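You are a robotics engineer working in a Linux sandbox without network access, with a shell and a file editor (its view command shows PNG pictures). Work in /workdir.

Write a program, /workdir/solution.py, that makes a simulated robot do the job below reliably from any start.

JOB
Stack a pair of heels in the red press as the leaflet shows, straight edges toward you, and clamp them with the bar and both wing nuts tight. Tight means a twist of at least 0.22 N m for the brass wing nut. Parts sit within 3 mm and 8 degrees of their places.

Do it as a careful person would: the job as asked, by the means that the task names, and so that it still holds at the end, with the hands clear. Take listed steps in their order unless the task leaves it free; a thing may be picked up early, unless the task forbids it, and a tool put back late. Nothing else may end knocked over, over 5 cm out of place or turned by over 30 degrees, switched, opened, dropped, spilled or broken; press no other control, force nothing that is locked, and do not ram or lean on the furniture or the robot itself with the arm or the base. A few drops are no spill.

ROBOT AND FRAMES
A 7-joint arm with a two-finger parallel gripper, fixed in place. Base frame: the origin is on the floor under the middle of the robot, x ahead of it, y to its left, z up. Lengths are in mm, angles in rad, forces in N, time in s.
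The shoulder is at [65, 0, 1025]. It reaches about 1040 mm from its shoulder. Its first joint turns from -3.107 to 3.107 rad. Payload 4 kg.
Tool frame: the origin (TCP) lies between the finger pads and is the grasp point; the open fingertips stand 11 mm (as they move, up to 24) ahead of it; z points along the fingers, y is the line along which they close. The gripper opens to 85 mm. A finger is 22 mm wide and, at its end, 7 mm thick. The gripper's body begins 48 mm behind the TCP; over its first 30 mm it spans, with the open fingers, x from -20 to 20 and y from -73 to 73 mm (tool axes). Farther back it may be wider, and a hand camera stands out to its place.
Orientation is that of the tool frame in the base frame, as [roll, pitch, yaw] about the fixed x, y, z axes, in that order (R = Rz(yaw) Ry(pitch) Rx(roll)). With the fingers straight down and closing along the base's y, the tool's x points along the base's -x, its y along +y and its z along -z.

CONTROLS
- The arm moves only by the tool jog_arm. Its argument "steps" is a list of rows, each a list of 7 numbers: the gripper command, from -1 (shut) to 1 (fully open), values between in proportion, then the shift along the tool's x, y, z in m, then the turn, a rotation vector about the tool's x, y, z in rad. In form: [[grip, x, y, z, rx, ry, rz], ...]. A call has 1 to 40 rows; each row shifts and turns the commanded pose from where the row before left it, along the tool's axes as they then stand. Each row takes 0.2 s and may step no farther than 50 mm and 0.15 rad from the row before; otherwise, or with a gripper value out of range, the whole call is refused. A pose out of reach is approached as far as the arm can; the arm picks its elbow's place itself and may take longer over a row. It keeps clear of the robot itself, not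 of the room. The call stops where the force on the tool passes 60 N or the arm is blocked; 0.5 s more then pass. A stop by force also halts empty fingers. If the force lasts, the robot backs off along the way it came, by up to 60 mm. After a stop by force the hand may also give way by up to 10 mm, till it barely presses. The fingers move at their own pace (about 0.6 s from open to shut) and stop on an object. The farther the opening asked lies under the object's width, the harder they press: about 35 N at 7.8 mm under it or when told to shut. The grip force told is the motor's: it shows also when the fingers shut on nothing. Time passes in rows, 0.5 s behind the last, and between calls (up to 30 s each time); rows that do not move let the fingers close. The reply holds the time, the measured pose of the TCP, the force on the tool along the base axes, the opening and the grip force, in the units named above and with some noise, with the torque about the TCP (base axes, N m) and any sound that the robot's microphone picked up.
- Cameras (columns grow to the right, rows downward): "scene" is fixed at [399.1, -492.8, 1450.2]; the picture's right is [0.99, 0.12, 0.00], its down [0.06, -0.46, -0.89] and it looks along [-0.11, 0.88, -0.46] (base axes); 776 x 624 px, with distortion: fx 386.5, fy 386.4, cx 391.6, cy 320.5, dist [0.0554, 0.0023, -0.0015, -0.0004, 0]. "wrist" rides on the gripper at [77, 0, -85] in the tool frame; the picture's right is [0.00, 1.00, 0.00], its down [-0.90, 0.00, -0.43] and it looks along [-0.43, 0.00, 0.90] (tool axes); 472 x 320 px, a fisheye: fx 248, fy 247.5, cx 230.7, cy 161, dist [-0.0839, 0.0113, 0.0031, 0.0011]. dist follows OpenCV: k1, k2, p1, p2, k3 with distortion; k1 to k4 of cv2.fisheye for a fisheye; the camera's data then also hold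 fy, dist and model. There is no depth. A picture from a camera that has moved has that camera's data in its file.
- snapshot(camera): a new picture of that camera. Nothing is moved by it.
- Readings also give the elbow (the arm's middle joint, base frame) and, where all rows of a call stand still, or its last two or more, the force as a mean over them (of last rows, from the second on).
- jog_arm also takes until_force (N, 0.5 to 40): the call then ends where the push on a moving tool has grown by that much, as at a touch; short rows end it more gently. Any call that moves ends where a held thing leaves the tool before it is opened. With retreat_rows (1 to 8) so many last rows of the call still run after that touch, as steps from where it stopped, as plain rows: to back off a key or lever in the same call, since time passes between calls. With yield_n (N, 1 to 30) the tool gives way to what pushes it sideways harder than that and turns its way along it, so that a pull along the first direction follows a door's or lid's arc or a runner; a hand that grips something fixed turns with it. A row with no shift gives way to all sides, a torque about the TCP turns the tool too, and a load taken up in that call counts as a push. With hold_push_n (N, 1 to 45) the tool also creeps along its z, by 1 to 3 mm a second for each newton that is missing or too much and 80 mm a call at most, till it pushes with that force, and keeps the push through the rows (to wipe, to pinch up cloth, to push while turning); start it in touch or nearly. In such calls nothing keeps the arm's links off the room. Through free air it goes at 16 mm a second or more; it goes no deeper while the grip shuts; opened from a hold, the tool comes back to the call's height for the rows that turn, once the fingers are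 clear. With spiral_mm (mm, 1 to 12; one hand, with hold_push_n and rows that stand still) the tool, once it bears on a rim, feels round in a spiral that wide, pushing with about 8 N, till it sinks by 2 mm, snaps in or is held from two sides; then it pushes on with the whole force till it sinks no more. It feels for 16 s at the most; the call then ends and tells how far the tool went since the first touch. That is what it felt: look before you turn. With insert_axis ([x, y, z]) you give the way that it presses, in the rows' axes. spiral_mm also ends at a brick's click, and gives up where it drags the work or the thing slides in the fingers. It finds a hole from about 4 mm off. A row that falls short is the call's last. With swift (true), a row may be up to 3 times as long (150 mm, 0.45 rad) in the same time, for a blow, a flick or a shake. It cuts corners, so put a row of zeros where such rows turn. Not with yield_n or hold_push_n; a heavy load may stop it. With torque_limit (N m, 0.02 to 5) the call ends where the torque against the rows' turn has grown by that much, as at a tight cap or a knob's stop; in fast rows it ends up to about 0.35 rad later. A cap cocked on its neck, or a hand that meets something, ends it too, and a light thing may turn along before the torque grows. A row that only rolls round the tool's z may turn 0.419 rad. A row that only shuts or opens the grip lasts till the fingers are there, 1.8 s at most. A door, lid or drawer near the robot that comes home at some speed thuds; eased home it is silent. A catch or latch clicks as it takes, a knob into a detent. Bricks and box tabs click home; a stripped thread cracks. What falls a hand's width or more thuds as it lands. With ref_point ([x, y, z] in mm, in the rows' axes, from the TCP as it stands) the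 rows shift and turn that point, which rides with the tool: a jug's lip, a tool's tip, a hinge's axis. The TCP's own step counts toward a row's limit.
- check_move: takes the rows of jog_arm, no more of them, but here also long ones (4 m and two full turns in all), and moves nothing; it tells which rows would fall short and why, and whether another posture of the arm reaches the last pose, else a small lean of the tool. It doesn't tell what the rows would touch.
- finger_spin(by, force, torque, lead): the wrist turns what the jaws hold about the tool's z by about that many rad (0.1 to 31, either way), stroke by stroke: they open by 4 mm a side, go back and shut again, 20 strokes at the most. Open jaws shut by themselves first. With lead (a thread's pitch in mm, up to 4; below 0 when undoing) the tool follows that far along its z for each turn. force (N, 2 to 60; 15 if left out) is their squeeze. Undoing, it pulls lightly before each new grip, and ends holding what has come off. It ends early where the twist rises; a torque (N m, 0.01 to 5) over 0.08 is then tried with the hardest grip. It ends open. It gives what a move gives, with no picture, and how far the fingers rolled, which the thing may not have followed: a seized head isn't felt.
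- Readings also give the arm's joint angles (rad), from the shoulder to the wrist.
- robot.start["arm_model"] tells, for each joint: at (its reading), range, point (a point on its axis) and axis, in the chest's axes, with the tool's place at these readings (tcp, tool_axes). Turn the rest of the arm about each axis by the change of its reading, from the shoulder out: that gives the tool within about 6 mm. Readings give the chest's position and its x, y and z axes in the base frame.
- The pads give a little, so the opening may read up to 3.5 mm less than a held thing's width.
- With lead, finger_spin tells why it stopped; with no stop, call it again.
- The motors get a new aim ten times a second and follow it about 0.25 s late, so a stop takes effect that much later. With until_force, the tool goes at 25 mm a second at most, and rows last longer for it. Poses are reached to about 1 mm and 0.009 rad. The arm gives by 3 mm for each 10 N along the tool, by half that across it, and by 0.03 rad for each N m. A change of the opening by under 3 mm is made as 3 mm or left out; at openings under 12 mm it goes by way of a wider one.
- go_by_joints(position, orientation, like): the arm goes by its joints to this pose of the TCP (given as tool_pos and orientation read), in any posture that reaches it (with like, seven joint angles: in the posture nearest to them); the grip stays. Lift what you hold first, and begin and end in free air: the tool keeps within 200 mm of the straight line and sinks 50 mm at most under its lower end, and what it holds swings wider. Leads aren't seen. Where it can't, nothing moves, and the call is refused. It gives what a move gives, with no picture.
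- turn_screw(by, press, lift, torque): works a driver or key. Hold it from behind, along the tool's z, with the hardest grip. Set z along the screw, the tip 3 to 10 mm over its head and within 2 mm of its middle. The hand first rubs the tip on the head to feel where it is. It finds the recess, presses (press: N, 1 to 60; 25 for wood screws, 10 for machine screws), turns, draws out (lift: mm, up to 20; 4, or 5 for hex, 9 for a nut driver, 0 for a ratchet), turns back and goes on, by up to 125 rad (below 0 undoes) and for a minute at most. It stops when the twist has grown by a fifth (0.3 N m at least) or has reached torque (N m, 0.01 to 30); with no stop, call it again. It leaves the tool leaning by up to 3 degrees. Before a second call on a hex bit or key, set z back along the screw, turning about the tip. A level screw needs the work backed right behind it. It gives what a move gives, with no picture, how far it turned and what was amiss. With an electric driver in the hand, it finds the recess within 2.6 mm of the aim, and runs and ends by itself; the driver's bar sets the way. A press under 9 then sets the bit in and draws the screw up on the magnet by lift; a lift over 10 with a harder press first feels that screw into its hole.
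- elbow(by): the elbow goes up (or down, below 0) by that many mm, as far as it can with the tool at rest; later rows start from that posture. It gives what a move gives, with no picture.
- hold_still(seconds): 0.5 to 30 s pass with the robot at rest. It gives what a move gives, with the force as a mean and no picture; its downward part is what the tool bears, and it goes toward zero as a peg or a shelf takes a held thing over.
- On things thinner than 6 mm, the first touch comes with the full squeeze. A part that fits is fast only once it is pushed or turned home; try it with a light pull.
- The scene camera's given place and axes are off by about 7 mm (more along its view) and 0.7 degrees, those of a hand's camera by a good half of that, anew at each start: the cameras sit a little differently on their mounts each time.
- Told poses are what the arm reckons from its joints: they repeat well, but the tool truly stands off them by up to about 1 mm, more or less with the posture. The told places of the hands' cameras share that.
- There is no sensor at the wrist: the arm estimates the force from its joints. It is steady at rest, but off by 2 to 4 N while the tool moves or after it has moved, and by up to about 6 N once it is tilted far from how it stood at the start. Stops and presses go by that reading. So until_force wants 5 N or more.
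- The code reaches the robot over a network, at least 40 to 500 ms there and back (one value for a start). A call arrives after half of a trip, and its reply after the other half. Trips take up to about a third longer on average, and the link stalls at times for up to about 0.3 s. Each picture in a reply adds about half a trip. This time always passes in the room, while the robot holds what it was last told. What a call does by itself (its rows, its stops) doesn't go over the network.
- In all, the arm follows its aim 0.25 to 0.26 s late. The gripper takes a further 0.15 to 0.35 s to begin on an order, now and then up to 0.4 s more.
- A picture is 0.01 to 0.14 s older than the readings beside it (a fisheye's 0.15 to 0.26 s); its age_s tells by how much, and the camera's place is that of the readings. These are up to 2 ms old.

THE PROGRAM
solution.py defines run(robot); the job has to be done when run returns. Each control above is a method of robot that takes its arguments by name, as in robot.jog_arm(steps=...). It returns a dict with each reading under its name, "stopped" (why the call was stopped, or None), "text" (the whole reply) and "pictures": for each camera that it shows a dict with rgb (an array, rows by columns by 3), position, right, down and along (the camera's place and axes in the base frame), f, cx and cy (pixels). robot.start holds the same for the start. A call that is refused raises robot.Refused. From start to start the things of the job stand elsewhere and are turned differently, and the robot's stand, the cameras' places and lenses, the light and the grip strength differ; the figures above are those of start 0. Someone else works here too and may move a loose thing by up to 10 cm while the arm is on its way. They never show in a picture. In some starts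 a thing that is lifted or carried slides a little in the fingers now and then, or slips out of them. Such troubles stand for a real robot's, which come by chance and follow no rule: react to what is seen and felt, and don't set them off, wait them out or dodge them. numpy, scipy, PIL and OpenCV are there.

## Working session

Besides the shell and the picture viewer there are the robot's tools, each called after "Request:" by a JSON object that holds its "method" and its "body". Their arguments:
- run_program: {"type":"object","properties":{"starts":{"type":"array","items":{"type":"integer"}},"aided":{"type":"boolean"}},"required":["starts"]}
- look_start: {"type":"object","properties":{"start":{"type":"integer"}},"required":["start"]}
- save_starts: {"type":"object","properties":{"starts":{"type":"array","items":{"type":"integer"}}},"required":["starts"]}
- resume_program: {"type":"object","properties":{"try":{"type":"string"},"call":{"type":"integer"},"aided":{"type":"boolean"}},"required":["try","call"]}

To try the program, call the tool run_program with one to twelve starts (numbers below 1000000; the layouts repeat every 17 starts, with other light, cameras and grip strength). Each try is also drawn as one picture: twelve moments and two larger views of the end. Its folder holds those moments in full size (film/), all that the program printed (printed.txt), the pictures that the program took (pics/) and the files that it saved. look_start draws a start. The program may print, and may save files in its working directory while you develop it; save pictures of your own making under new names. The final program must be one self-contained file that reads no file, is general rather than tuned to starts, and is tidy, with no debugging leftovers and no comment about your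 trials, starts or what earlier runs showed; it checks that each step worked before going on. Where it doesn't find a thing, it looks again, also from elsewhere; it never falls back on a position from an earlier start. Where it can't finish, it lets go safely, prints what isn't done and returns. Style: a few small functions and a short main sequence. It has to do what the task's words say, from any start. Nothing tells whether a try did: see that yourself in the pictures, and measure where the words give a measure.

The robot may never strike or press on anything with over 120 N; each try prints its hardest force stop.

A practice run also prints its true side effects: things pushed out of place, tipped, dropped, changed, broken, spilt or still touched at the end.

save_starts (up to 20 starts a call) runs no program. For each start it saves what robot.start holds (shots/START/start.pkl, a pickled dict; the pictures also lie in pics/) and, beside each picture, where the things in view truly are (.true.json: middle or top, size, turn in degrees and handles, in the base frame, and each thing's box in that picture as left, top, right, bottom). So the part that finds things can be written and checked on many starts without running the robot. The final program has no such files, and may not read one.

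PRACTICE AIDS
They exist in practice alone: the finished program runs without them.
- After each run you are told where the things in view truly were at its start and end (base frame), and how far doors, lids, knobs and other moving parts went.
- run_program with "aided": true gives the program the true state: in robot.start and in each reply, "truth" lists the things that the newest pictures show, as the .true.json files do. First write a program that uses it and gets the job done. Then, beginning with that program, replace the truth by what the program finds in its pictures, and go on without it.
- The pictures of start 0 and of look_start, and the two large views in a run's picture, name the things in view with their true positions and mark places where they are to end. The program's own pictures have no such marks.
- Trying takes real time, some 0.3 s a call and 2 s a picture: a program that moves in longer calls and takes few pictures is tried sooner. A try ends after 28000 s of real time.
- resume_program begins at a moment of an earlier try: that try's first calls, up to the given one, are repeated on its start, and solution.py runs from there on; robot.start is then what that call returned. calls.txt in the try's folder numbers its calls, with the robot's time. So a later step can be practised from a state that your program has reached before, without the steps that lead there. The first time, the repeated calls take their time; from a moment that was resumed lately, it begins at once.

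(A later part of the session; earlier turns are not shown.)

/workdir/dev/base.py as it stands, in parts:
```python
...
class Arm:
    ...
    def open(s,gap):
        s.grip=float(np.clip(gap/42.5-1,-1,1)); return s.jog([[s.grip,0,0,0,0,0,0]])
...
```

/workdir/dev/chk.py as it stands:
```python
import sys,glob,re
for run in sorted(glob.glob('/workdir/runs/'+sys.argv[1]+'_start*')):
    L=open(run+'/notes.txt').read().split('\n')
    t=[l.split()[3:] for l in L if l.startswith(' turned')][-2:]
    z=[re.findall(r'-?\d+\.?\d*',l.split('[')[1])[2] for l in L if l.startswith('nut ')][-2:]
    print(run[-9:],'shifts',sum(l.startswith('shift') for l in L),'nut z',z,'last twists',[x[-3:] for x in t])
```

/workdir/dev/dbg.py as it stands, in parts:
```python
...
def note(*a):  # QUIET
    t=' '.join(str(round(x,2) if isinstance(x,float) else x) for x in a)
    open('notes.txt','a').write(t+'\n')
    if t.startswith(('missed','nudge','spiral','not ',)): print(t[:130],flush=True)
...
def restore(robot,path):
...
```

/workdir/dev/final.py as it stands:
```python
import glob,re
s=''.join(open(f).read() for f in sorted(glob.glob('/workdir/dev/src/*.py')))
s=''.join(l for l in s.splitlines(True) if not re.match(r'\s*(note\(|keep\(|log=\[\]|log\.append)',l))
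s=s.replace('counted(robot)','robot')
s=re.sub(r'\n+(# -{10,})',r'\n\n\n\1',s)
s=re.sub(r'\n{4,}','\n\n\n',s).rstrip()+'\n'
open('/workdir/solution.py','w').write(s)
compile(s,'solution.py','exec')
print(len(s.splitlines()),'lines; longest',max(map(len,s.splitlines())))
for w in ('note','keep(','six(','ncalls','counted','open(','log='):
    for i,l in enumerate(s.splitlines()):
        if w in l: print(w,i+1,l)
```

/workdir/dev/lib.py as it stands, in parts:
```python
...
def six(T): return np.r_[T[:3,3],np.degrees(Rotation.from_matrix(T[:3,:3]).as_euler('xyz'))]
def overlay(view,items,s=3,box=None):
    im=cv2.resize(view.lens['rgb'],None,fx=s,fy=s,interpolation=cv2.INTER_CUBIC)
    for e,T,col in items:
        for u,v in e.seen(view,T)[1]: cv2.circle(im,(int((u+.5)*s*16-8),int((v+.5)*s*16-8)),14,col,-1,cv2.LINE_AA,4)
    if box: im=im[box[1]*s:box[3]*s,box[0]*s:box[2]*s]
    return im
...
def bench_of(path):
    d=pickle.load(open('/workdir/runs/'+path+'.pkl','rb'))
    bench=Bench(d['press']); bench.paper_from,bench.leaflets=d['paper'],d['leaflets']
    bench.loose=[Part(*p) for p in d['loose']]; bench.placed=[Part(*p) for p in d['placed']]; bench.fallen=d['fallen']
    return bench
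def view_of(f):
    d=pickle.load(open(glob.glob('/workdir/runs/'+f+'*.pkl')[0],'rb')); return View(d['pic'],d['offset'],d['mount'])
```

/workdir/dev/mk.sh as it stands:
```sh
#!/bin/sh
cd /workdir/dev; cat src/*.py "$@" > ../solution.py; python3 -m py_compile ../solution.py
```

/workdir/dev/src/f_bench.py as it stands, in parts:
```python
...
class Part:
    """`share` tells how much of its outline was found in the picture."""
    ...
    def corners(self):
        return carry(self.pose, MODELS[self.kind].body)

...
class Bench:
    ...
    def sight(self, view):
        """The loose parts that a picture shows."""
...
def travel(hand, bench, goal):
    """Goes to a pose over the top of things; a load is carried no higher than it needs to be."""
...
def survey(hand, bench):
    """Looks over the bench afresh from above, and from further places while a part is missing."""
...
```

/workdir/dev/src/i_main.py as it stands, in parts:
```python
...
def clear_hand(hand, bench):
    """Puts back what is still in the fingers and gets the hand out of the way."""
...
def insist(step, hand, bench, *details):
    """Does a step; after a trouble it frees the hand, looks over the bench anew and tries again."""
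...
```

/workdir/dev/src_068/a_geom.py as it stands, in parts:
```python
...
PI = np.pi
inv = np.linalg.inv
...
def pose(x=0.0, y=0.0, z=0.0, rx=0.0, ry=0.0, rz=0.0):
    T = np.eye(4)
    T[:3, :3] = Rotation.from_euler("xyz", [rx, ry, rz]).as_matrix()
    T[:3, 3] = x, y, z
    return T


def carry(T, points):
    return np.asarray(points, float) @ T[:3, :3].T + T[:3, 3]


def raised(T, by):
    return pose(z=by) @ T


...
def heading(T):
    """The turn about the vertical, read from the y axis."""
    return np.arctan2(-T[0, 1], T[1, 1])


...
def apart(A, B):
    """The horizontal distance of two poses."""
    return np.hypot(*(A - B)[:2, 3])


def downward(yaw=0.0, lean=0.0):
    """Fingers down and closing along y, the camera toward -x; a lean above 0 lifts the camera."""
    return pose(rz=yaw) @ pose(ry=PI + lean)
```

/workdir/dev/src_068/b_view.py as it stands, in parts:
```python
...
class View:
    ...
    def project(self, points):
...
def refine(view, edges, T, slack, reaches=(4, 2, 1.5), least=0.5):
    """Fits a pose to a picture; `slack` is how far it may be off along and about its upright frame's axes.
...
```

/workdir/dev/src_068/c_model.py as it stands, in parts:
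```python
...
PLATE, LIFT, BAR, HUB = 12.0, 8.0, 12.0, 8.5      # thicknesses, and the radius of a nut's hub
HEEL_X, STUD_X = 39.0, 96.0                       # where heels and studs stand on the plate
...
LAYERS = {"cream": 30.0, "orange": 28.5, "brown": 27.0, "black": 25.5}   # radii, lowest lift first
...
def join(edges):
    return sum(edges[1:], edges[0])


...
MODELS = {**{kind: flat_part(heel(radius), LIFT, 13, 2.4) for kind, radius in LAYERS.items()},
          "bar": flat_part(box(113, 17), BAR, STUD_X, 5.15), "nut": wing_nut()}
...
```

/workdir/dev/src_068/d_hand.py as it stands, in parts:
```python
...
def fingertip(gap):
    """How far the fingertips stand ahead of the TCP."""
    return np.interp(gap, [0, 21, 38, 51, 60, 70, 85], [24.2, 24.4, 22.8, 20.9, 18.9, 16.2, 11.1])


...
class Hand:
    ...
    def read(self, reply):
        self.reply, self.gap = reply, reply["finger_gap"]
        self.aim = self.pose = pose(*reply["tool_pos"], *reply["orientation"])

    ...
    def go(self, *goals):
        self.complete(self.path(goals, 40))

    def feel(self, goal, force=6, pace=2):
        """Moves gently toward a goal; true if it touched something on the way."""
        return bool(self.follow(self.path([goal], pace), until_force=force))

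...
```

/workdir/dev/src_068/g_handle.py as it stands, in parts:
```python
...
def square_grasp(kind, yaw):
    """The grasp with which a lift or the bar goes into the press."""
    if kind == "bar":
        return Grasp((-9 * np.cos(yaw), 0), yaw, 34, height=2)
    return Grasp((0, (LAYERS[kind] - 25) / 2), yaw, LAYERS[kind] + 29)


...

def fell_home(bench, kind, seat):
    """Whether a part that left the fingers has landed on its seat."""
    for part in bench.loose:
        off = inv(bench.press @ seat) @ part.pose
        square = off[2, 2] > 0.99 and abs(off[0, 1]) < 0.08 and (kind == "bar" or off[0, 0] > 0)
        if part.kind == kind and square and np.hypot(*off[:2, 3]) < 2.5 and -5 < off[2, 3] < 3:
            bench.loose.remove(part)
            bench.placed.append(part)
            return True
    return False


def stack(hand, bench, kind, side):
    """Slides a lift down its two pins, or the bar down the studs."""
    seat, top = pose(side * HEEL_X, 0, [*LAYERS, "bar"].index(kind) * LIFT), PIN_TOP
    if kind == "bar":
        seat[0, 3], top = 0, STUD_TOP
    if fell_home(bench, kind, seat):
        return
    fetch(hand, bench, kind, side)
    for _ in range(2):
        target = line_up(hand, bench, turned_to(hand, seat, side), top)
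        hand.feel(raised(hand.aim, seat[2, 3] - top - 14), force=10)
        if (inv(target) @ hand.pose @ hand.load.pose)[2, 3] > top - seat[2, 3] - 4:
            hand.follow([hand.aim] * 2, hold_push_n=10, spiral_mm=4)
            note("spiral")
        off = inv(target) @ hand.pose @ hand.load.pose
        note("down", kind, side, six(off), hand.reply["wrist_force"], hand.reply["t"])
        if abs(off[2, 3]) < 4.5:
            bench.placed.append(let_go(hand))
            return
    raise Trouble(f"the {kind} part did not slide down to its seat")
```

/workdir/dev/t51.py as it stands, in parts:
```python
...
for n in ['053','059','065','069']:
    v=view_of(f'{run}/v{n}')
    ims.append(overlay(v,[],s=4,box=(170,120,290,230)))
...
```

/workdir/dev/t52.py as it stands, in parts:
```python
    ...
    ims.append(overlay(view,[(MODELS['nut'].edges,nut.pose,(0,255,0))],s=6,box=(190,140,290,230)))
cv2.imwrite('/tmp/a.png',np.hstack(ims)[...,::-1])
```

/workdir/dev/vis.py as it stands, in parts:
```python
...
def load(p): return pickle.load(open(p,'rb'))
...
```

```bash
cd /workdir/runs; for d in 075_*; do grep -h -E "^(touch|felt|wound|pulled)" $d/notes.txt | awk '/^touch/{t=$0; sub(/\] \[.*/,"]",t)} /^felt/{f=$0} /^wound/{w=$0; sub(/\] \[.*/,"]",w)} /^pulled/{print t, "|", f, "|", w, "|", $1,$2,$9}' | sed 's/  */ /g; s/stopped in row 2: //; s/; the comm[^|]*//' | cut -c1-230; done; cd ../dev; python3 chk.py 075
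```

```text
touch [-0.5 -0.23 6.38 -0.41 0.14 -0.21] | felt [-0.54 -0.38 5.89 -1.62 0.2 -0.22] 22.3 it sank and bears again, or is held from two sides; | wound [ 0.43 1.14 4.89 -1.38 0.02 -114.81] | pulled 0.0 8:
touch [-0.61 -0.07 5.97 0.38 -0.02 -0.35] | felt [-0.53 0.07 5.19 1.86 0.74 -0.8 ] 22.0 it sank and bears again, or is held from two sides; | wound [ 0.04 0.63 4.8 1.74 1.2 -94.77] | pulled 0.0 9:
touch [-0.27 -0.02 7.3 -0.42 -0.24 0.33] | felt [-0.21 -0.18 6.91 -1.51 -0.8 0.46] 30.9 it sank and bears again, or is held from two sides; | wound [ -0.39 0.61 6.5 -1.22 -0.8 -113.85] | pulled 0.0 10:
touch [-0.22 -0.23 6.83 -0.67 -0.02 -0.03] | felt [-0.43 0.16 6.26 0.88 0.61 -0.39] 31.1 it sank and bears again, or is held from two sides; | wound [ 0.11 0.2 6.06 0.72 0.78 -68.91] | pulled 0.0 8:
touch [ 0.01 0.34 6.82 0.03 0.25 -0.08] | felt [0.14 0.33 6.21 1.36 0.72 0.09] 44.0 it sank and bears again, or is held from two sides; | wound [ -0.41 -1.11 5.32 1.13 0.6 -114.38] | pulled 0.0 11:
touch [ 0.85 0.02 6.17 -0.01 0.2 -0.18] | felt [ 0.9 -0. 5.26 -0.77 0.82 -1.22] 43.9 it sank and bears again, or is held from two sides; | wound [ 0.33 -0.81 4.97 -0.89 0.42 -75.42] | pulled 0.0 9:
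touch [ 0.43 0.37 5.87 -0.18 0.08 -0.66] | felt [ 0.2 0.39 4.39 0.91 0.37 -0.6 ] 23.8 it sank and bears again, or is held from two sides; | wound [ 0.78 -0.96 3.88 0.73 0.37 -115.08] | pulled 0.1 9:
touch [ 0.95 0.17 5.68 0.13 0.26 -0.08] | felt [ 1.08 0.16 4.99 -1.36 -0.24 -0.2 ] 23.5 it sank and bears again, or is held from two sides; | wound [ -0. -1.87 2.7 -1.07 -0.37 -92.57] | pulled 0.0 6:
touch [-0.06 0.09 6.99 0.27 -0.45 0.33] | felt [ 0.06 0.32 6.41 1.35 -0.74 0.85] 40.5 it sank and bears again, or is held from two sides; | wound [ 0.11 -1.21 5.91 1.06 -0.98 -113.57] | pulled 0.1 10:
touch [ 0.08 0.5 6.48 0.13 -0.13 -0.14] | felt [ 0.26 0.1 5.68 -0.56 0.21 -0.94] 40.8 it sank and bears again, or is held from two sides; | wound [ 0.05 1.04 5.48 -0.51 0.21 -82.82] | pulled 0.0 10:
touch [ 0.84 -0.13 6.45 0.01 -0.02 -0.04] | felt [0.75 0.02 5.95 1.23 0.76 0.65] 31.8 it sank and bears again, or is held from two sides; | wound [ -0.15 -0.67 5.25 1.12 0.77 -114.06] | pulled 0.0 12:
touch [-0.13 0.02 6.41 0.12 -0.04 -0.04] | felt [-0.09 -0.15 5.81 1.51 -0.11 -0.95] 31.8 it sank and bears again, or is held from two sides; | wound [ 0.29 0.04 5.1 1.45 -0.34 -71.83] | pulled 0.0 10:
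touch [ 0.01 -0.02 7.64 0.06 -0.11 -0.51] | felt [ 0.18 -0.26 6.95 -1.33 -1.42 -1.3 ] 24.2 it sank and bears again, or is held from two sides; | wound [ 0.32 0.43 3.35 -1.04 -1.3 -115.72] | pulled 0.0 10:
touch [-0.17 0.3 7.21 -0.27 0.32 -0.05] | felt [-0.32 0.18 6.12 -1.88 0.17 0.06] 23.4 it sank and bears again, or is held from two sides; | wound [ 0.09 0.7 5.41 -1.72 -0.06 -75.69] | pulled 0.1 10:
touch [ 0.24 0.24 7.55 -0.03 -0.05 0.19] | felt [ 0.4 0.07 7.16 -1.31 -0.72 -0.77] 37.0 it sank and bears again, or is held from two sides; | wound [ -0.99 -1. 6.36 -1.04 -0.86 -115.36] | pulled 0.0 12:
touch [ 0.46 -0.33 7.22 -0.04 -0.2 0. ] | felt [ 0.46 0.01 6.32 0.66 -0.2 -0.52] 36.3 it sank and bears again, or is held from two sides; | wound [ 0.29 -0.86 6.03 0.78 -0.03 -77.82] | pulled 0.1 8:
touch [ 0.03 0.14 7.05 -0.24 0.2 0.01] | felt [-0.02 0.46 6.45 1.37 0.91 0.03] 28.3 it sank and bears again, or is held from two sides; | wound [ -0.34 -0.47 5.45 1.14 0.73 -114.17] | pulled 0.0 9:
touch [ 0.24 0.37 6.82 0.3 -0.22 -0.09] | felt [ 0.1 0.34 5.74 1.71 -0.14 -1.88] 28.9 it sank and bears again, or is held from two sides; | wound [ 0.23 -0.93 5.34 1.44 0.01 -72.75] | pulled 0.0 9:
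touch [-0.32 0.09 8.25 0.01 -0.32 0.02] | felt [ 0.06 0.37 6.06 0.76 -0.37 0.03] 44.3 it sank and bears again, or is held from two sides; | wound [ -0.27 -0.6 5.27 0.47 -0.49 -114.68] | pulled 0.0 10:
touch [-0.21 -0.3 6.54 -0.19 0.08 0.53] | felt [-0.22 -0.22 4.94 -0.47 -0.04 1.33] 44.0 | wound [ -0.23 0.12 4.54 -0.58 -0.38 -65.65] | pulled 0.0 11:
touch [-0.09 0. 6.93 0. -0.19 0.16] | felt [-0.08 0.09 6.23 -0.11 -0.82 0.45] 43.0 it sank and bears again, or is held from two sides; | wound [ 0.32 0.35 5.83 -0.28 -0.88 -114.14] | pulled 0.0 8:
touch [-0.23 -0.48 6.91 -0.63 -0.04 -0.23] | felt [ 0.15 -0.23 5.8 0.07 -0.39 -0.74] 42.7 it sank and bears again, or is held from two sides; | wound [ -0.33 -0.13 5.5 -0.16 -0.1 -83.42] | pulled 0.0 8:
touch [ 0.26 0.15 7.5 -0.08 0.1 -0.39] | felt [ 0.29 -0.35 6.82 -1.86 -0.41 -0.38] 35.6 it sank and bears again, or is held from two sides; | wound [ -0.47 0.76 6.01 -1.57 -0.64 -114.63] | pulled 0.0 8:
touch [-0.28 0.01 7.13 -0.03 -0.24 0.05] | felt [-0.35 -0.08 6.33 -0.38 0.33 -0.75] 34.9 it sank and bears again, or is held from two sides; | wound [ -1.1 0.69 6.03 -0.45 0.27 -85.32] | pulled 0.0 7:
start1043 shifts 2 nut z ['43.67', '43.2'] last twists [['0.97/18', '0.97/22', '1.18/26'], ['1.00/21', '0.90/21', '1.17/22']]
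start1048 shifts 13 nut z ['43.43', '43.1'] last twists [['0.37/16', '0.93/18', '1.38/21'], ['1.03/20', '1.00/20', '1.16/21']]
start1049 shifts 2 nut z ['43.48', '43.24'] last twists [['0.01/16', '0.62/16', '1.49/18'], ['1.03/17', '1.02/17', '1.14/17']]
start1050 shifts 4 nut z ['43.33', '43.32'] last twists [['0.87/18', '0.91/22', '1.30/24'], ['0.94/20', '0.97/21', '1.21/22']]
start1051 shifts 6 nut z ['43.2', '43.08'] last twists [['0.95/17', '1.00/17', '1.20/17'], ['0.07/16', '0.65/16', '1.18/18']]
start1052 shifts 5 nut z ['43.5', '43.65'] last twists [['0.12/16', '0.51/16', '1.30/18'], ['0.03/16', '0.36/16', '1.18/17']]
start1053 shifts 4 nut z ['43.13', '43.25'] last twists [['0.03/16', '0.37/16', '1.07/18'], ['0.83/18', '0.94/18', '1.15/19']]
start1054 shifts 8 nut z ['43.12', '43.12'] last twists [['0.48/16', '1.03/18', '1.48/20'], ['0.84/17', '1.05/18', '1.09/18']]
start1055 shifts 8 nut z ['43.36', '43.55'] last twists [['0.05/16', '0.35/16', '1.30/18'], ['0.96/18', '0.93/19', '1.16/19']]
start1056 shifts 6 nut z ['43.5', '43.09'] last twists [['0.09/16', '0.65/16', '1.09/18'], ['0.97/17', '0.97/17', '1.07/17']]
start1057 shifts 2 nut z ['43.24', '43.3'] last twists [['0.03/16', '0.46/16', '1.34/17'], ['0.03/16', '0.42/16', '1.17/17']]
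start1058 shifts 3 nut z ['43.29', '42.95'] last twists [['0.55/16', '0.78/18', '1.36/21'], ['0.05/16', '0.31/16', '1.19/17']]
```

```bash
cd /workdir/runs/075_start1048; sed -n 1,42p notes.txt | cut -c1-170; grep -n "60 N\|passed" log.txt | cut -c1-260; grep -B8 -A6 "^spiral" notes.txt | cut -c1-170; ls v0[1-6]* | tr '\n' ' '
```

```text
[('cream', 242, -123), ('cream', -272, 114), ('orange', 205, 14), ('orange', -320, -95), ('brown', 296, -26), ('brown', -184, -119), ('black', -408, 38), ('black', 94, 11
KEEP step0 46 72.2
near cream 0.88 [-0.34 -0.11  0.    0.    0.    0.47]
took cream level -0.54 gap 58.9 59.0 at [ 242. -123.   -0.    0.    0. -169.] 92.7
 load 0.95 0.98 [-0.07  0.38  0.58] [-0.33  0.38  0.92  0.09 -0.48  0.15]
 line_up off [-0.4  -0.34 45.29 -0.02 -0.8   0.36] lag [0.54 0.3 ]
 load 0.93 0.95 [0.21 0.5  0.35] [-0.    0.51  0.64  0.   -0.45  0.33]
 line_up off [-0.52 -0.01 36.87 -0.29 -0.32  0.53] lag [ 1.27 -0.45]
KEEP trouble66 66 109.9
shift cream yaw 0 w 59.0 lean 0 [-38.35   0.27] [ -0. 110.] 4 25
near cream 0.87 [ 1.8   0.86 -3.15 -0.56 -1.79 -0.21]
took cream level 0.0 gap 38.8 59.0 at [-41.  -0.  17.  -2.   3.  -1.] 175.3
KEEP trouble95 95 176.8
shift cream yaw 0 w 59.0 lean 0 [-49.21   7.82] [ -0. 110.] 4 25
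near cream 0.75 [ 1.88  0.65 -5.67  0.57 -0.56 -0.28]
took cream level 0.0 gap 39.5 59.0 at [-45.   1.  20.  -1.   4.  -1.] 238.7
KEEP trouble124 124 239.9
shift cream yaw 0 w 59.0 lean 0 [-52.43   9.7 ] [ -0. 110.] 4 25
not workable cream [-42.06  -0.63  21.39  -1.2   12.87  -1.67]
shift cream yaw 3.14 w 59.0 lean 0 [-42.06  -0.63] [ -0. 110.] 4 25
near cream 0.88 [-1.68  0.89 -3.53 -0.45  1.89  0.17]
took cream level 0.0 gap 36.5 59.0 at [-36.   1.  17.  -2.  -2.   1.] 316.2
KEEP trouble156 156 317.9
shift cream yaw -0.77 w 70.37 lean 0 [-39.8    0.74] [ -0. 110.] 4 25
near cream 0.57 [ 0.68  0.05 -1.93  5.55  0.85 -1.39]
took cream level 0.0 gap 48.6 70.37 at [-43.   4.  21.   9.   3.  -2.] 381.4
KEEP trouble186 186 383.5
shift cream yaw 0.77 w 70.37 lean 0 [-39.14   0.23] [ -0. 110.] 4 25
near cream 0.72 [-0.77 -1.49  0.43  3.41  0.99  1.56]
took cream level 0.0 gap 70.3 70.37 at [-39.  -1.  13.   2.   1.   0.] 445.7
KEEP trouble216 216 448.9
shift cream yaw 0 w 59.0 lean 0 [  5.93 102.11] [  0. 110.] 4 25
near cream 0.71 [ 0.53 -0.06 -0.81  0.25 -1.63 -0.08]
took cream level 0.0 gap 59.3 59.0 at [  7. 101.   3.  -2.   5.  -8.] 516.3
shift cream yaw 0 w 59.0 lean 0 [  0.21 110.49] [ -0. 110.] 4 25
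near cream 0.88 [0.13 0.27 0.02 0.   0.   0.17]
took cream level -0.28 gap 58.9 59.0 at [ -1. 110.   0.   0.   0.  -5.] 541.3
near cream 0.93 [-0.18  0.09 -0.    0.    0.    0.24]
took cream level -0.44 gap 58.9 59.0 at [  0. 111.   0.   0.   0.  -5.] 564.7
 load 0.98 0.98 [0.16 0.06 0.44] [ 0.02  0.08  0.63 -0.05 -0.09  0.02]
 line_up off [-0.12 -1.12 45.32 -0.02 -0.05  0.24] lag [0.9  0.66]
 load 0.98 0.98 [0.39 0.59 0.4 ] [ 0.35  0.59  0.46 -0.08 -0.39  0.14]
70:94 175.3 grip<take jog n1 d[0.0, 0.0, 0.0] {} [340.6, 476.5, 783.7] F[-0.9, 1.1, 0.9] T[-0.19, -0.11, -0.1] g38.8/0.1 stopped in row 1: the force on the tool passed its limit at 60 N (the readings are from af ['mean force: [4.77, 6.31, 3.59]']
near black 0.96 [-0.13 -0.3  -0.06  0.    0.   -0.3 ]
took black level -0.09 gap 60.4 63.06 at [-408.   39.   -0.    0.    0.    8.] 1028.7
near black 0.86 [-0.03 -0.11 -0.08  0.    0.    0.51]
took black level -0.17 gap 52.4 54.5 at [-269.  -31.   -0.    0.    0.    9.] 1056.0
 load 0.86 0.88 [-0.49  0.34 -0.1 ] [-1.14  0.28 -0.83 -0.19  1.24 -0.55]
 line_up off [ 0.17 -0.86 19.15  0.42  0.51 -0.37] lag [0.41 1.56]
 load 0.84 0.84 [-0.59  0.41 -0.06] [-0.78  0.4  -0.27  0.11  0.41 -0.49]
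 line_up off [ 0.27  0.39 10.9   0.48 -0.29 -0.13] lag [-0.02  1.73]
spiral
down black 1 [ 0.49 -0.26 -0.09  0.65  0.29  0.15] [4.9, 7.9, 7.1] 1085.6
KEEP step8 549 1089.3
near bar 0.75 [-0.17  0.22 -0.04  0.    0.   -0.09]
took bar level -0.25 gap 33.8 34 at [  53. -128.   -0.    0.    0.  171.] 1103.0
 load 0.94 0.94 [-0.29  0.12  0.06] [-0.26  0.13  0.43 -0.   -0.55  0.05]
 line_up off [-0.14 -0.39 34.26  0.01 -0.23  0.46] lag [0.26 0.5 ]
v010_calibrate.pkl v011_survey.pkl v012_survey.pkl v013_survey.pkl v014_survey.pkl v015_close_in.pkl v016_look_again.pkl v017_line_up.pkl v018_line_up.pkl v019_survey.pkl v020_survey.pkl v021_survey.pkl v022_survey.pkl v023_close_in.pkl v024_look_again.pkl v025_survey.pkl v026_survey.pkl v027_survey.pkl v028_survey.pkl v029_close_in.pkl v030_look_again.pkl v031_survey.pkl v032_survey.pkl v033_survey.pkl v034_survey.pkl v035_close_in.pkl v036_close_in.pkl v037_look_again.pkl v038_survey.pkl v039_survey.pkl v040_survey.pkl v041_survey.pkl v042_close_in.pkl v043_look_again.pkl v044_survey.pkl v045_survey.pkl v046_survey.pkl v047_survey.pkl v048_close_in.pkl v049_look_again.pkl v050_survey.pkl v051_survey.pkl v052_survey.pkl v053_survey.pkl v054_close_in.pkl v055_look_again.pkl v056_close_in.pkl v057_look_again.pkl v058_close_in.pkl v059_look_again.pkl v060_line_up.pkl v061_line_up.pkl v062_line_up.pkl v063_line_up.pkl v064_close_in.pkl v065_look_again.pkl v066_close_in.pkl v067_look_again.pkl v068_line_up.pkl v069_line_up.pkl 
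```

```bash
cd /workdir/dev; sed -n '/^6[3-8] /p' ../runs/075_start1048/log.txt | cut -c1-250; cat > t54.py <<'E'
from lib import *
run=sys.argv[1]; b=bench_of(run+'/'+sys.argv[2]); kind=sys.argv[3]; side=int(sys.argv[4]); ims=[]
seat=b.press@pose(side*HEEL_X,0,list(LAYERS).index(kind)*LIFT)
for n in sys.argv[5:]:
    v=view_of(f'{run}/v{n}'); u=v.project(carry(seat,[0,0,8])).astype(int)
    T,s=refine(v,MODELS[kind].edges,seat,[1,1,0.5,0.01,0.01,0.03])
    ps=[p for p in b.sight(v) if p.kind==kind and apart(p.pose,seat)<30]
    print(n,'seat',round(s,2),six(inv(seat)@T).round(1),'| sight',[(round(float(p.share),2),six(inv(seat)@p.pose).round().tolist()) for p in ps])
    u=np.clip(u,64,[408,256]); box=(u[0]-64,u[1]-64,u[0]+64,u[1]+64)
    ims.append(np.vstack([overlay(v,[],s=3,box=box),overlay(v,[(MODELS[kind].edges,T,(0,255,0))]+[(MODELS[kind].edges,p.pose,(0,0,255)) for p in ps],s=3,box=box)]))
cv2.imwrite('/tmp/a.png',np.hstack(ims[-5:])[...,::-1])
E
python3 t54.py 075_start1048 state_trouble66 cream -1 019 020 021 022 023 024 030
```

```text
63 106.8 complete<go jog n3 d[-0.8, 0.3, 8.8] {} [336.1, 470.2, 808.4] F[-2.8, -0.5, -0.4] T[0.15, -0.37, 0.05] g58.9/30.7  []
64 107.9 look<_lk jog n2 d[0.0, 0.0, 0.0] {} [336.2, 470.2, 808.9] F[-2.8, -0.7, -0.4] T[0.18, -0.36, 0.05] g58.9/30.6  ['mean force: [-2.73, -0.7, -0.3]']
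66 109.9 feel<stack jog n23 d[-0.6, -0.1, 45.0] {'until_force': 10} [336.3, 469.6, 798.6] F[-1.1, 0.7, 0.3] T[-0.16, 0.02, -0.11] g39.1/0.0 stopped in row 6: the held thing left the tool; the commanded pose is now the measured one []
67 111.2 clear_hand<insist jog n3 d[0.0, 0.0, 0.0] {} [336.4, 469.7, 798.9] F[-1.4, 0.9, 0.4] T[-0.2, -0.02, -0.11] g39.1/0.1  ['mean force: [-1.29, 0.78, 0.29]']
68 112.3 grip<clear_hand jog n1 d[0.0, 0.0, 0.0] {} [336.4, 469.7, 798.9] F[-1.2, 0.7, 0.2] T[-0.18, 0.0, -0.12] g49.0/0.1  ['mean force: [-1.27, 0.8, 0.27]']
019 seat 0.7 [ 0.5  0.4  0.1 -0.   0.   0.3] | sight [(0.74, [-18.0, -11.0, 39.0, -9.0, 9.0, 2.0])]
020 seat 0.7 [ 0.8 -0.2  0.1 -0.  -0.   0.4] | sight [(0.84, [0.0, 0.0, 5.0, 5.0, 4.0, 0.0])]
021 seat 0.71 [-0.1 -0.2  0.1 -0.   0.   0.2] | sight [(0.86, [1.0, 0.0, 4.0, 2.0, -7.0, 0.0])]
022 seat 0.61 [ 0.1  0.3 -0.   0.  -0.  -0.2] | sight [(0.8, [1.0, 0.0, 4.0, -2.0, -7.0, 1.0])]
023 seat 0.54 [ 0.4 -0.3  0.1  0.  -0.1 -0. ] | sight [(0.88, [-4.0, -1.0, 8.0, -1.0, 5.0, -1.0])]
024 seat 0.53 [ 0.7 -0.1  0.1 -0.1  0.   0.1] | sight [(0.86, [-2.0, -0.0, 5.0, -2.0, 3.0, -1.0])]
030 seat 0.74 [-0.7  0.6  0.   0.  -0.1 -0.2] | sight [(0.79, [-3.0, 0.0, 4.0, -1.0, 4.0, -1.0])]
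```

View /tmp/a.png

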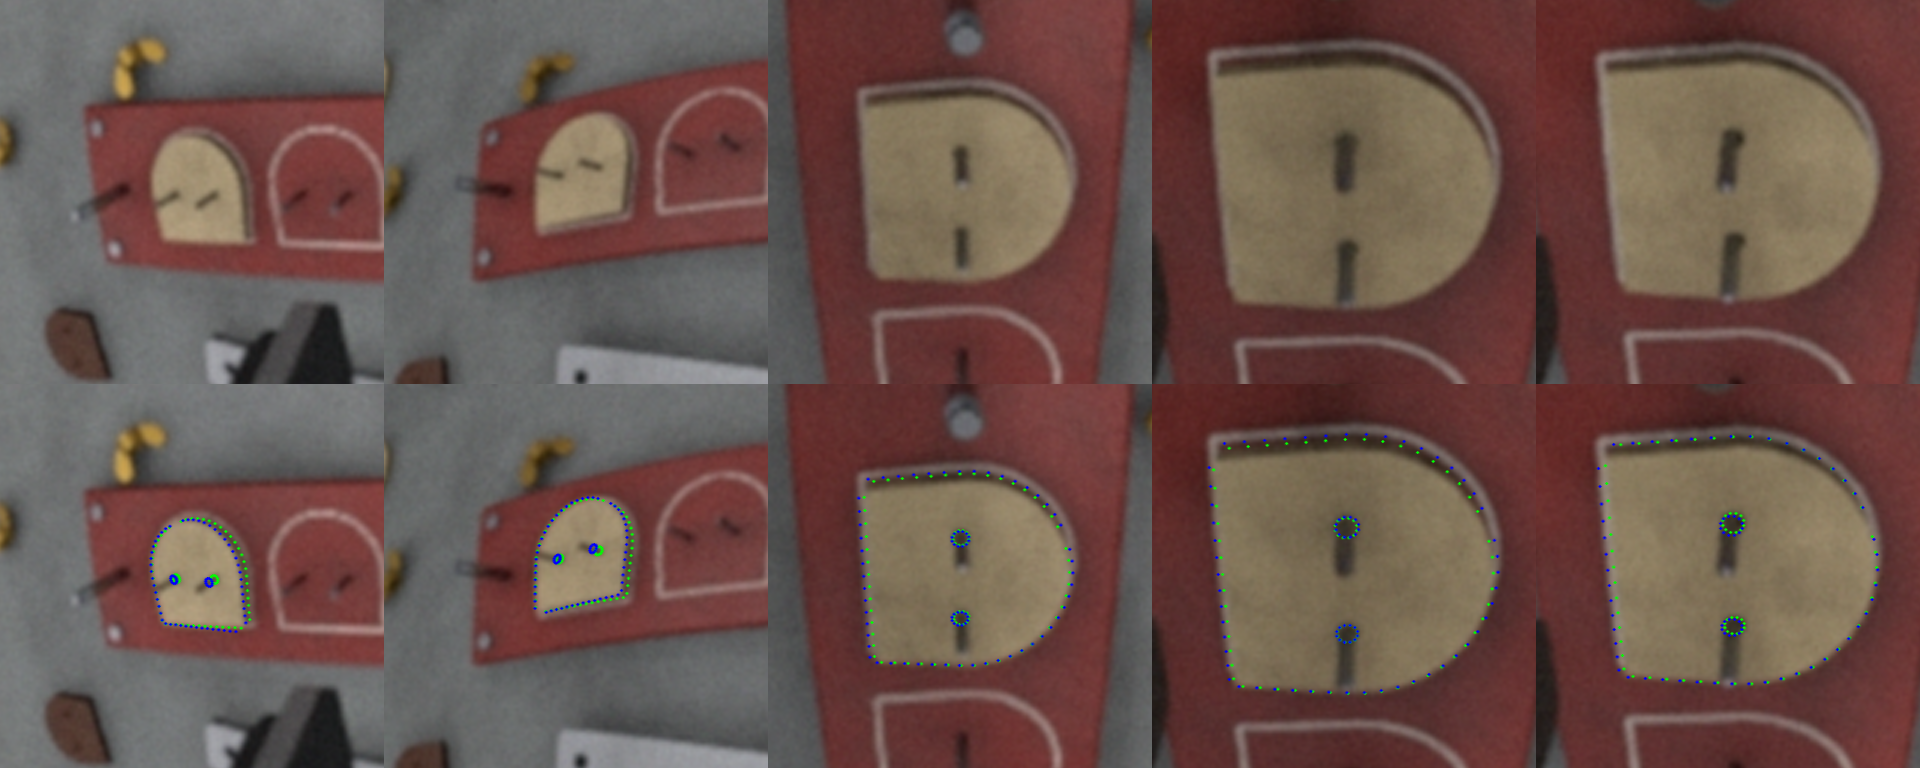

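```bash
cd /workdir/dev; cat > p74.py <<'E'
from ed import sub
s=open('src/g_handle.py').read()
a=s.index('def fell_home'); b=s.index('def stack(')
s=s[:a]+'''def top_is_felt(hand, bench, part, side):
    """Whether the fingertips, pressing on either side of the pins, meet a part's top where it should be."""
    hand.opening = 16
    goal = pose(*part.pose[:2, 3], part.corners[:, 2].max() + fingertip(hand.opening))
    goal = goal @ downward(heading(part.pose) + PI * (side > 0))
    travel(hand, bench, raised(goal, 45))
    hand.feel(raised(goal, -10), force=10, pace=3)
    height = (hand.pose - goal)[2, 3]
    note("felt top", part.kind, height)
    hand.go(raised(goal, 45))
    return abs(height) < 3


def fell_home(hand, bench, kind, seat, side):
    """Whether a part that left the fingers has landed on its seat."""
    home = Part(kind, bench.press @ seat)
    for part in bench.loose:
        off = inv(home.pose) @ part.pose
        square = off[2, 2] > 0.95 and abs(off[0, 1]) < 0.15 and (kind == "bar" or off[0, 0] > 0)
        near = apart(part.pose, home.pose) < 0.4 * square_grasp(kind, 0).width
        if part.kind == kind and square and near and top_is_felt(hand, bench, home, side):
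            bench.loose.remove(part)
            bench.placed.append(home)
            return True
    return False


'''+s[b:]
s=s.replace('if fell_home(bench, kind, seat):','if fell_home(hand, bench, kind, seat, side):')
open('src/g_handle.py','w').write(s)
E
PYTHONPATH=. python3 p74.py; cat ../runs/066_start1035/printed.txt; grep -n -B3 -A3 "KEEP trouble" ../runs/066_start1035/notes.txt | head -40 | cut -c1-150; ls ../runs/066_start1035/state_t*
```

```text
stack ('cream', -1): the part slipped out of the fingers
  call 65
stack ('cream', -1): the cream part is not in the fingers
  call 94
not workable cream [-45.8   -0.17  27.2   -2.56   7.95  -0.89]
stack ('cream', -1): the cream part is not in the fingers
  call 126
not workable cream [-46.35  -0.77  25.85  -3.38   6.2   -1.19]
not workable cream [-36.45  -0.38  17.92  -0.57  -3.89   0.23]
stack ('black', 1): the part slipped out of the fingers
  call 393
nudge nut [ -81.94  -73.64    8.69   90.     -0.73 -170.45] [-117.63  -63.35   27.18  180.      0.     89.94] [-62.63 -63.4   27.1
Done: both heels are stacked and clamped.
6- line_up off [ 1.07  1.31 45.47 -0.05  0.01 -0.32] lag [-0.67 -0.02]
7- load 1.0 1.0 [0.61 0.93 0.12] [ 0.61  0.93  0.13 -0.04  0.08 -0.04]
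8- line_up off [-0.09  0.05 36.57 -0.1   0.01 -0.32] lag [-0.67 -0.1 ]
9:KEEP trouble65 65 97.4
10-shift cream yaw 0 w 59.0 lean 0 [-54.93  -7.83] [-150. -135.] 4 25
11-near cream 0.66 [ 1.33  1.31 -4.73 -1.43 -0.72 -0.38]
12-took cream level 0.0 gap 39.6 59.0 at [-45.  -0.  23.  -4.   6.  -1.] 158.4
13:KEEP trouble94 94 159.8
14-shift cream yaw 0 w 59.0 lean 0 [-50.25  -5.95] [-150. -135.] 4 25
15-not workable cream [-45.8   -0.17  27.2   -2.56   7.95  -0.89]
16-shift cream yaw 3.14 w 59.0 lean 0 [-45.8   -0.17] [-150. -135.] 4 25
17-near cream 0.86 [-1.71  0.12 -4.11  1.02  3.   -0.24]
18-took cream level 0.0 gap 40.0 59.0 at [-37.   0.  16.  -1.  -2.   1.] 243.1
19:KEEP trouble126 126 244.9
20-shift cream yaw 0 w 59.0 lean 0 [-50.83  -6.75] [-150. -135.] 4 25
21-not workable cream [-46.35  -0.77  25.85  -3.38   6.2   -1.19]
22-shift cream yaw 3.14 w 59.0 lean 0 [-46.35  -0.77] [-150. -135.] 4 25
--
100-took black level -0.17 gap 52.8 54.5 at [-247.  195.   -0.    0.    0.  -99.] 693.4
101-near black 0.95 [ 0.   -0.06 -0.07 -0.    0.    0.24]
102-took black level 0.43 gap 52.8 54.5 at [-179.   39.   -0.    0.    0. -129.] 723.8
103:KEEP trouble393 393 732.7
104-near black 0.95 [-0.33 -0.22 -0.09  0.    0.   -0.07]
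105-took black level -0.02 gap 52.8 54.5 at [-69.  98.  -0.   0.   0. -23.] 784.2
106- load 0.96 0.98 [ 0.33  0.69 -0.33] [-0.14  0.63 -0.87  0.17  0.47 -0.09]
../runs/066_start1035/state_trouble126.pkl
../runs/066_start1035/state_trouble393.pkl
../runs/066_start1035/state_trouble65.pkl
../runs/066_start1035/state_trouble94.pkl
```

```bash
cd /workdir/dev; cat > e28.py <<'E'

CASES={'075_start1048/state_trouble66':[(stack,'cream',-1),(stack,'cream',1)],
       '066_start1035/state_trouble65':[(stack,'cream',-1),(stack,'cream',1)]}
def run(robot):
    def off(k): return np.linalg.norm(pickle.load(open('/workdir/runs/'+k+'.pkl','rb'))['aim'][:3,3]-robot.start['tool_pos'])
    k=min(CASES,key=off); print(k,off(k))
    hand,bench=restore(robot,k)
    clear_hand(hand,bench); survey(hand,bench)
    for step,*d in CASES[k]:
        insist(step,hand,bench,*d)
    print(''.join(l[:130].rstrip()+'\n' for l in open('notes.txt') if l.startswith(('shift','took','stand','nudge','not','miss','pulled','felt','down'))))
E
./mk.sh dbg.py e28.py
```

```text
(no output)
```

Request:
{"method": "resume_program", "body": {"try": "075_start1048", "call": 66}}

```text
start 1048: the program ran to its end; ended at 303 s after 82 calls; force stops 0; side effects: none; picture: runs/076_start1048/film.png
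truly, at the start (base frame, mm): cream heel lift middle [254.0, 713.0, 744.0], turned -106.0 degrees; cream heel lift middle [446.0, 181.0, 744.0], turned 146.0 degrees; orange heel lift middle [516.0, 307.0, 744.0], turned 53.0 degrees; orange heel lift middle [69.0, 602.0, 744.0], turned 2.0 degrees; brown heel lift middle [149.0, 487.0, 744.0], turned 48.0 degrees; brown heel lift middle [554.0, 213.0, 744.0], turned 55.0 degrees; black top piece middle [513.0, 456.0, 744.0], turned 54.0 degrees; black top piece middle [102.0, 757.0, 744.0], turned -36.0 degrees; press bar middle [310.0, 312.0, 746.0], turned 126.0 degrees; brass wing nut middle [226.0, 612.0, 748.0], turned -172.0 degrees; brass wing nut middle [357.0, 547.0, 748.0], turned -3.0 degrees
truly, at the end (base frame, mm): cream heel lift middle [392.0, 415.0, 756.0], turned -45.0 degrees; cream heel lift middle [337.0, 470.0, 756.0], turned -45.0 degrees; orange heel lift middle [516.0, 307.0, 744.0], turned 53.0 degrees; orange heel lift middle [69.0, 602.0, 744.0], turned 2.0 degrees; brown heel lift middle [149.0, 487.0, 744.0], turned 48.0 degrees; brown heel lift middle [554.0, 213.0, 744.0], turned 55.0 degrees; black top piece middle [513.0, 456.0, 744.0], turned 54.0 degrees; black top piece middle [102.0, 757.0, 744.0], turned -36.0 degrees; press bar middle [310.0, 312.0, 746.0], turned 126.0 degrees; brass wing nut middle [226.0, 612.0, 748.0], turned -172.0 degrees; brass wing nut middle [357.0, 547.0, 748.0], turned -3.0 degrees; heel leaflet middle [556.0, 634.0, 873.0], turned -45.0 degrees
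075_start1048/state_trouble66 0.0
not there cream
felt top cream -0.75
shift cream yaw 0 w 59.0 lean 0.3 [-271.8   114.34] [-150.  110.] 4 25
shift cream yaw -0.77 w 70.37 lean 0.3 [-271.34  114.34] [ -0. 110.] 4 25
not there cream
shift cream yaw 1.57 w 60.0 lean 0 [-184.28  107.1 ] [ -0. 110.] 4 25
took cream level -0.41 gap 60.0 60.0 at [-184.  107.    0.    0.    0.  -63.] 243.7
took cream level -0.25 gap 58.9 59.0 at [   6.  108.   -0.    0.    0. -123.] 276.8
down cream 1 [-0.56  0.39  0.31  0.43 -0.01 -0.02] [-0.1, -0.2, -0.1] 300.5
```

Request:
{"method": "resume_program", "body": {"try": "066_start1035", "call": 65}}

```text
start 1035: the program ran to its end; ended at 238 s after 67 calls; force stops 0; side effects: none; picture: runs/077_start1035/film.png
truly, at the start (base frame, mm): cream heel lift middle [324.0, 635.0, 744.0], turned -155.0 degrees; cream heel lift middle [463.0, 201.0, 744.0], turned -143.0 degrees; orange heel lift middle [510.0, 314.0, 744.0], turned -103.0 degrees; orange heel lift middle [231.0, 593.0, 744.0], turned -31.0 degrees; brown heel lift middle [273.0, 717.0, 744.0], turned 96.0 degrees; brown heel lift middle [524.0, 469.0, 744.0], turned -29.0 degrees; black top piece middle [613.0, 369.0, 744.0], turned 174.0 degrees; black top piece middle [361.0, 788.0, 744.0], turned -144.0 degrees; press bar middle [311.0, 351.0, 746.0], turned -28.0 degrees; brass wing nut middle [294.0, 490.0, 748.0], turned 144.0 degrees; brass wing nut middle [567.0, 254.0, 748.0], turned 88.0 degrees
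truly, at the end (base frame, mm): cream heel lift middle [428.0, 451.0, 756.0], turned -45.0 degrees; cream heel lift middle [372.0, 506.0, 756.0], turned -45.0 degrees; orange heel lift middle [510.0, 314.0, 744.0], turned -103.0 degrees; orange heel lift middle [231.0, 593.0, 744.0], turned -31.0 degrees; brown heel lift middle [273.0, 717.0, 744.0], turned 96.0 degrees; brown heel lift middle [524.0, 469.0, 744.0], turned -29.0 degrees; black top piece middle [613.0, 369.0, 744.0], turned 174.0 degrees; black top piece middle [361.0, 788.0, 744.0], turned -144.0 degrees; press bar middle [311.0, 351.0, 746.0], turned -28.0 degrees; brass wing nut middle [294.0, 490.0, 748.0], turned 144.0 degrees; brass wing nut middle [567.0, 254.0, 748.0], turned 88.0 degrees; heel leaflet middle [597.0, 631.0, 873.0], turned -42.0 degrees
066_start1035/state_trouble65 0.3464101615138214
not there cream
felt top cream -0.76
shift cream yaw 1.57 w 60.0 lean 0 [-166.94   61.77] [-270. -100.] 4 25
shift cream yaw 4.71 w 60.0 lean 0 [-167.13   61.44] [-270. -100.] 4 25
not there cream
shift cream yaw 1.57 w 60.0 lean 0.3 [-184.07   85.87] [-270. -100.] 4 25
took cream level -0.34 gap 60.1 60.0 at [-184.   86.    0.    0.    0. -110.] 187.1
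took cream level -0.36 gap 58.8 59.0 at [-270.  -99.   -0.    0.   -0. -110.] 213.6
down cream 1 [-0.32  0.14 -0.18  0.04 -0.03 -0.23] [0.9, 0.6, -0.1] 235.9
```

```bash
cd /workdir/dev; python3 final.py; cp -r src src_078; cp ../solution.py final_078.py; awk 'length>120' ../solution.py; sed -n '/^def top_is_felt/,/^def stand_up/p;/^def thread_catches/,/^def tighten/p' ../solution.py
```

```text
1373 lines; longest 120
counted 741         """Enters the surest of some sightings as the loose parts; true if all parts are accounted for."""
def top_is_felt(hand, bench, part, side):
    """Whether the fingertips, pressing on either side of the pins, meet a part's top where it should be."""
    hand.opening = 16
    goal = pose(*part.pose[:2, 3], part.corners[:, 2].max() + fingertip(hand.opening))
    goal = goal @ downward(heading(part.pose) + PI * (side > 0))
    travel(hand, bench, raised(goal, 45))
    hand.feel(raised(goal, -10), force=10, pace=3)
    height = (hand.pose - goal)[2, 3]
    hand.go(raised(goal, 45))
    return abs(height) < 3


def fell_home(hand, bench, kind, seat, side):
    """Whether a part that left the fingers has landed on its seat."""
    home = Part(kind, bench.press @ seat)
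    for part in bench.loose:
        off = inv(home.pose) @ part.pose
        square = off[2, 2] > 0.95 and abs(off[0, 1]) < 0.15 and (kind == "bar" or off[0, 0] > 0)
        near = apart(part.pose, home.pose) < 0.4 * square_grasp(kind, 0).width
        if part.kind == kind and square and near and top_is_felt(hand, bench, home, side):
            bench.loose.remove(part)
            bench.placed.append(home)
            return True
    return False


def stack(hand, bench, kind, side):
    """Slides a lift down its two pins, or the bar down the studs."""
    seat, top = pose(side * HEEL_X, 0, [*LAYERS, "bar"].index(kind) * LIFT), PIN_TOP
    if kind == "bar":
        seat[0, 3], top = 0, STUD_TOP
    if fell_home(hand, bench, kind, seat, side):
        return
    fetch(hand, bench, kind, side)
    for _ in range(2):
        target = line_up(hand, bench, turned_to(hand, seat, side), top)
        hand.feel(raised(hand.aim, seat[2, 3] - top - 14), force=10)
        if (inv(target) @ hand.pose @ hand.load.pose)[2, 3] > top - seat[2, 3] - 4:
            hand.follow([hand.aim] * 2, hold_push_n=10, spiral_mm=4)
        off = inv(target) @ hand.pose @ hand.load.pose
        if abs(off[2, 3]) < 4.5:
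            bench.placed.append(let_go(hand))
            return
    raise Trouble(f"the {kind} part did not slide down to its seat")


# ---------------------------------------------------------------- the wing nuts

SIDES = (-1, 1)
BAR_TOP, PITCH = len(LAYERS) * LIFT + BAR, 1.25
SNUG, TIGHT = 0.5, 1.05     # N m as read; tight is the 0.22 asked for, well over the reading's error and the rub
TIP_UP = 1.2                # the hand's lean when it sets a nut on its foot


def stand_up(hand, bench):
def thread_catches(hand, stud):
    """Turns the held nut on a stud under a light push, and pulls to see whether the thread holds it."""
    hand.feel(raised(hand.aim, -16), pace=1)
    if (inv(stud) @ hand.pose @ hand.load.pose)[2, 3] > STUD_TOP - BAR_TOP - 0.6:      # it stands on the tip
        hand.follow([hand.aim] * 2, hold_push_n=10, spiral_mm=3)
    wind(hand, stud, np.clip(hand.reply["joint angles"][6] + 2.6, 0.5, 2), 0.14, hold_push_n=10, torque_limit=0.6)
    hand.follow([raised(hand.aim, 3)])      # takes the push off, or its fading would be felt as a pull
    height = hand.pose[2, 3]
    hand.feel(raised(hand.aim, 17), force=10, pace=1)
    return hand.pose[2, 3] < height + 3


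def start_nut(hand, bench, side):
    """Gets a nut onto the thread of a stud. After a trouble one may be sitting there already."""
    seat = pose(side * STUD_X, 0, BAR_TOP)
    press, nut = see_nut(hand, bench, side) if "nut" in bench.fallen else (bench.press, None)
    if nut is None:
        fetch_upright(hand, bench, side)
        stud = line_up(hand, bench, turned_to(hand, seat, side), STUD_TOP)
    else:
        stud = press @ seat
        bench.loose = [part for part in bench.loose if apart(part.place, stud) > 30]
        if nut[2, 3] < STUD_TOP - 3:
            return
        grip_nut(hand, press, side, nut)
        hand.load, hand.taken_at = Part("nut", inv(hand.pose) @ press @ nut), hand.pose
    for _ in range(3):
        if thread_catches(hand, stud):
            let_go(hand, 30)
            return
        stud = line_up(hand, bench, turned_to(hand, seat, side), STUD_TOP)
        wind(hand, stud, hand.reply["joint angles"][6] - 1.5, 0.14)
    raise Trouble("the nut's thread did not catch")


def turn_nut(hand, press, side, by, stride, twist, **options):
    """Turns the gripped nut, feeling after each stride, and lets go; true if it stopped at the given twist."""
    reached = False
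    while by > 0.05 and not reached:
        if posture(hand.aim)[6] < 0.2 - PI / 2:
            hand.grip(48)
            hand.go(over_stud(press, side, heading(hand.pose)))
            wind(hand, hand.aim, -PI, 0.41)
            hand.grip(0)
        if not 12 < hand.gap < 30:
            raise Trouble("the nut is not between the fingers")
        turn = min(by, stride, posture(hand.aim)[6] + PI / 2)
        wind(hand, hand.aim, turn, 0.3, **options)
        by -= turn
        pried_open = hand.gap > 25      # the wings force the jaws apart: a weak grip gives no more twist
        reached = hand.reply["torque"][2] > (SNUG if pried_open else twist)
    hand.grip(48)
    hand.go(raised(hand.aim, 40))
    return reached


def run_down(hand, bench, side):
    """Spins a nut down till it all but touches the bar; gives its pose."""
    for _ in range(4):
        press, nut = see_nut(hand, bench, side)
        if nut is not None and nut[2, 3] < BAR_TOP + 0.7:
            return press @ nut
        grip_nut(hand, press, side, nut)
        by = (nut[2, 3] - BAR_TOP + 0.4) / PITCH * 2 * PI
        if turn_nut(hand, press, side, by, PI, TIGHT, torque_limit=0.6) and nut[2, 3] < BAR_TOP + 2:
            return press @ nut
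    raise Trouble("the nut does not run down")


def screw_on(hand, bench, side):
    """Puts a nut on a stud. It counts as a loose part till it has been seen to run down."""
    start_nut(hand, bench, side)
    keep_elbow_up(hand, bench)
    bench.placed.append(Part("nut", run_down(hand, bench, side)))


def tighten(hand, bench, twist):
```

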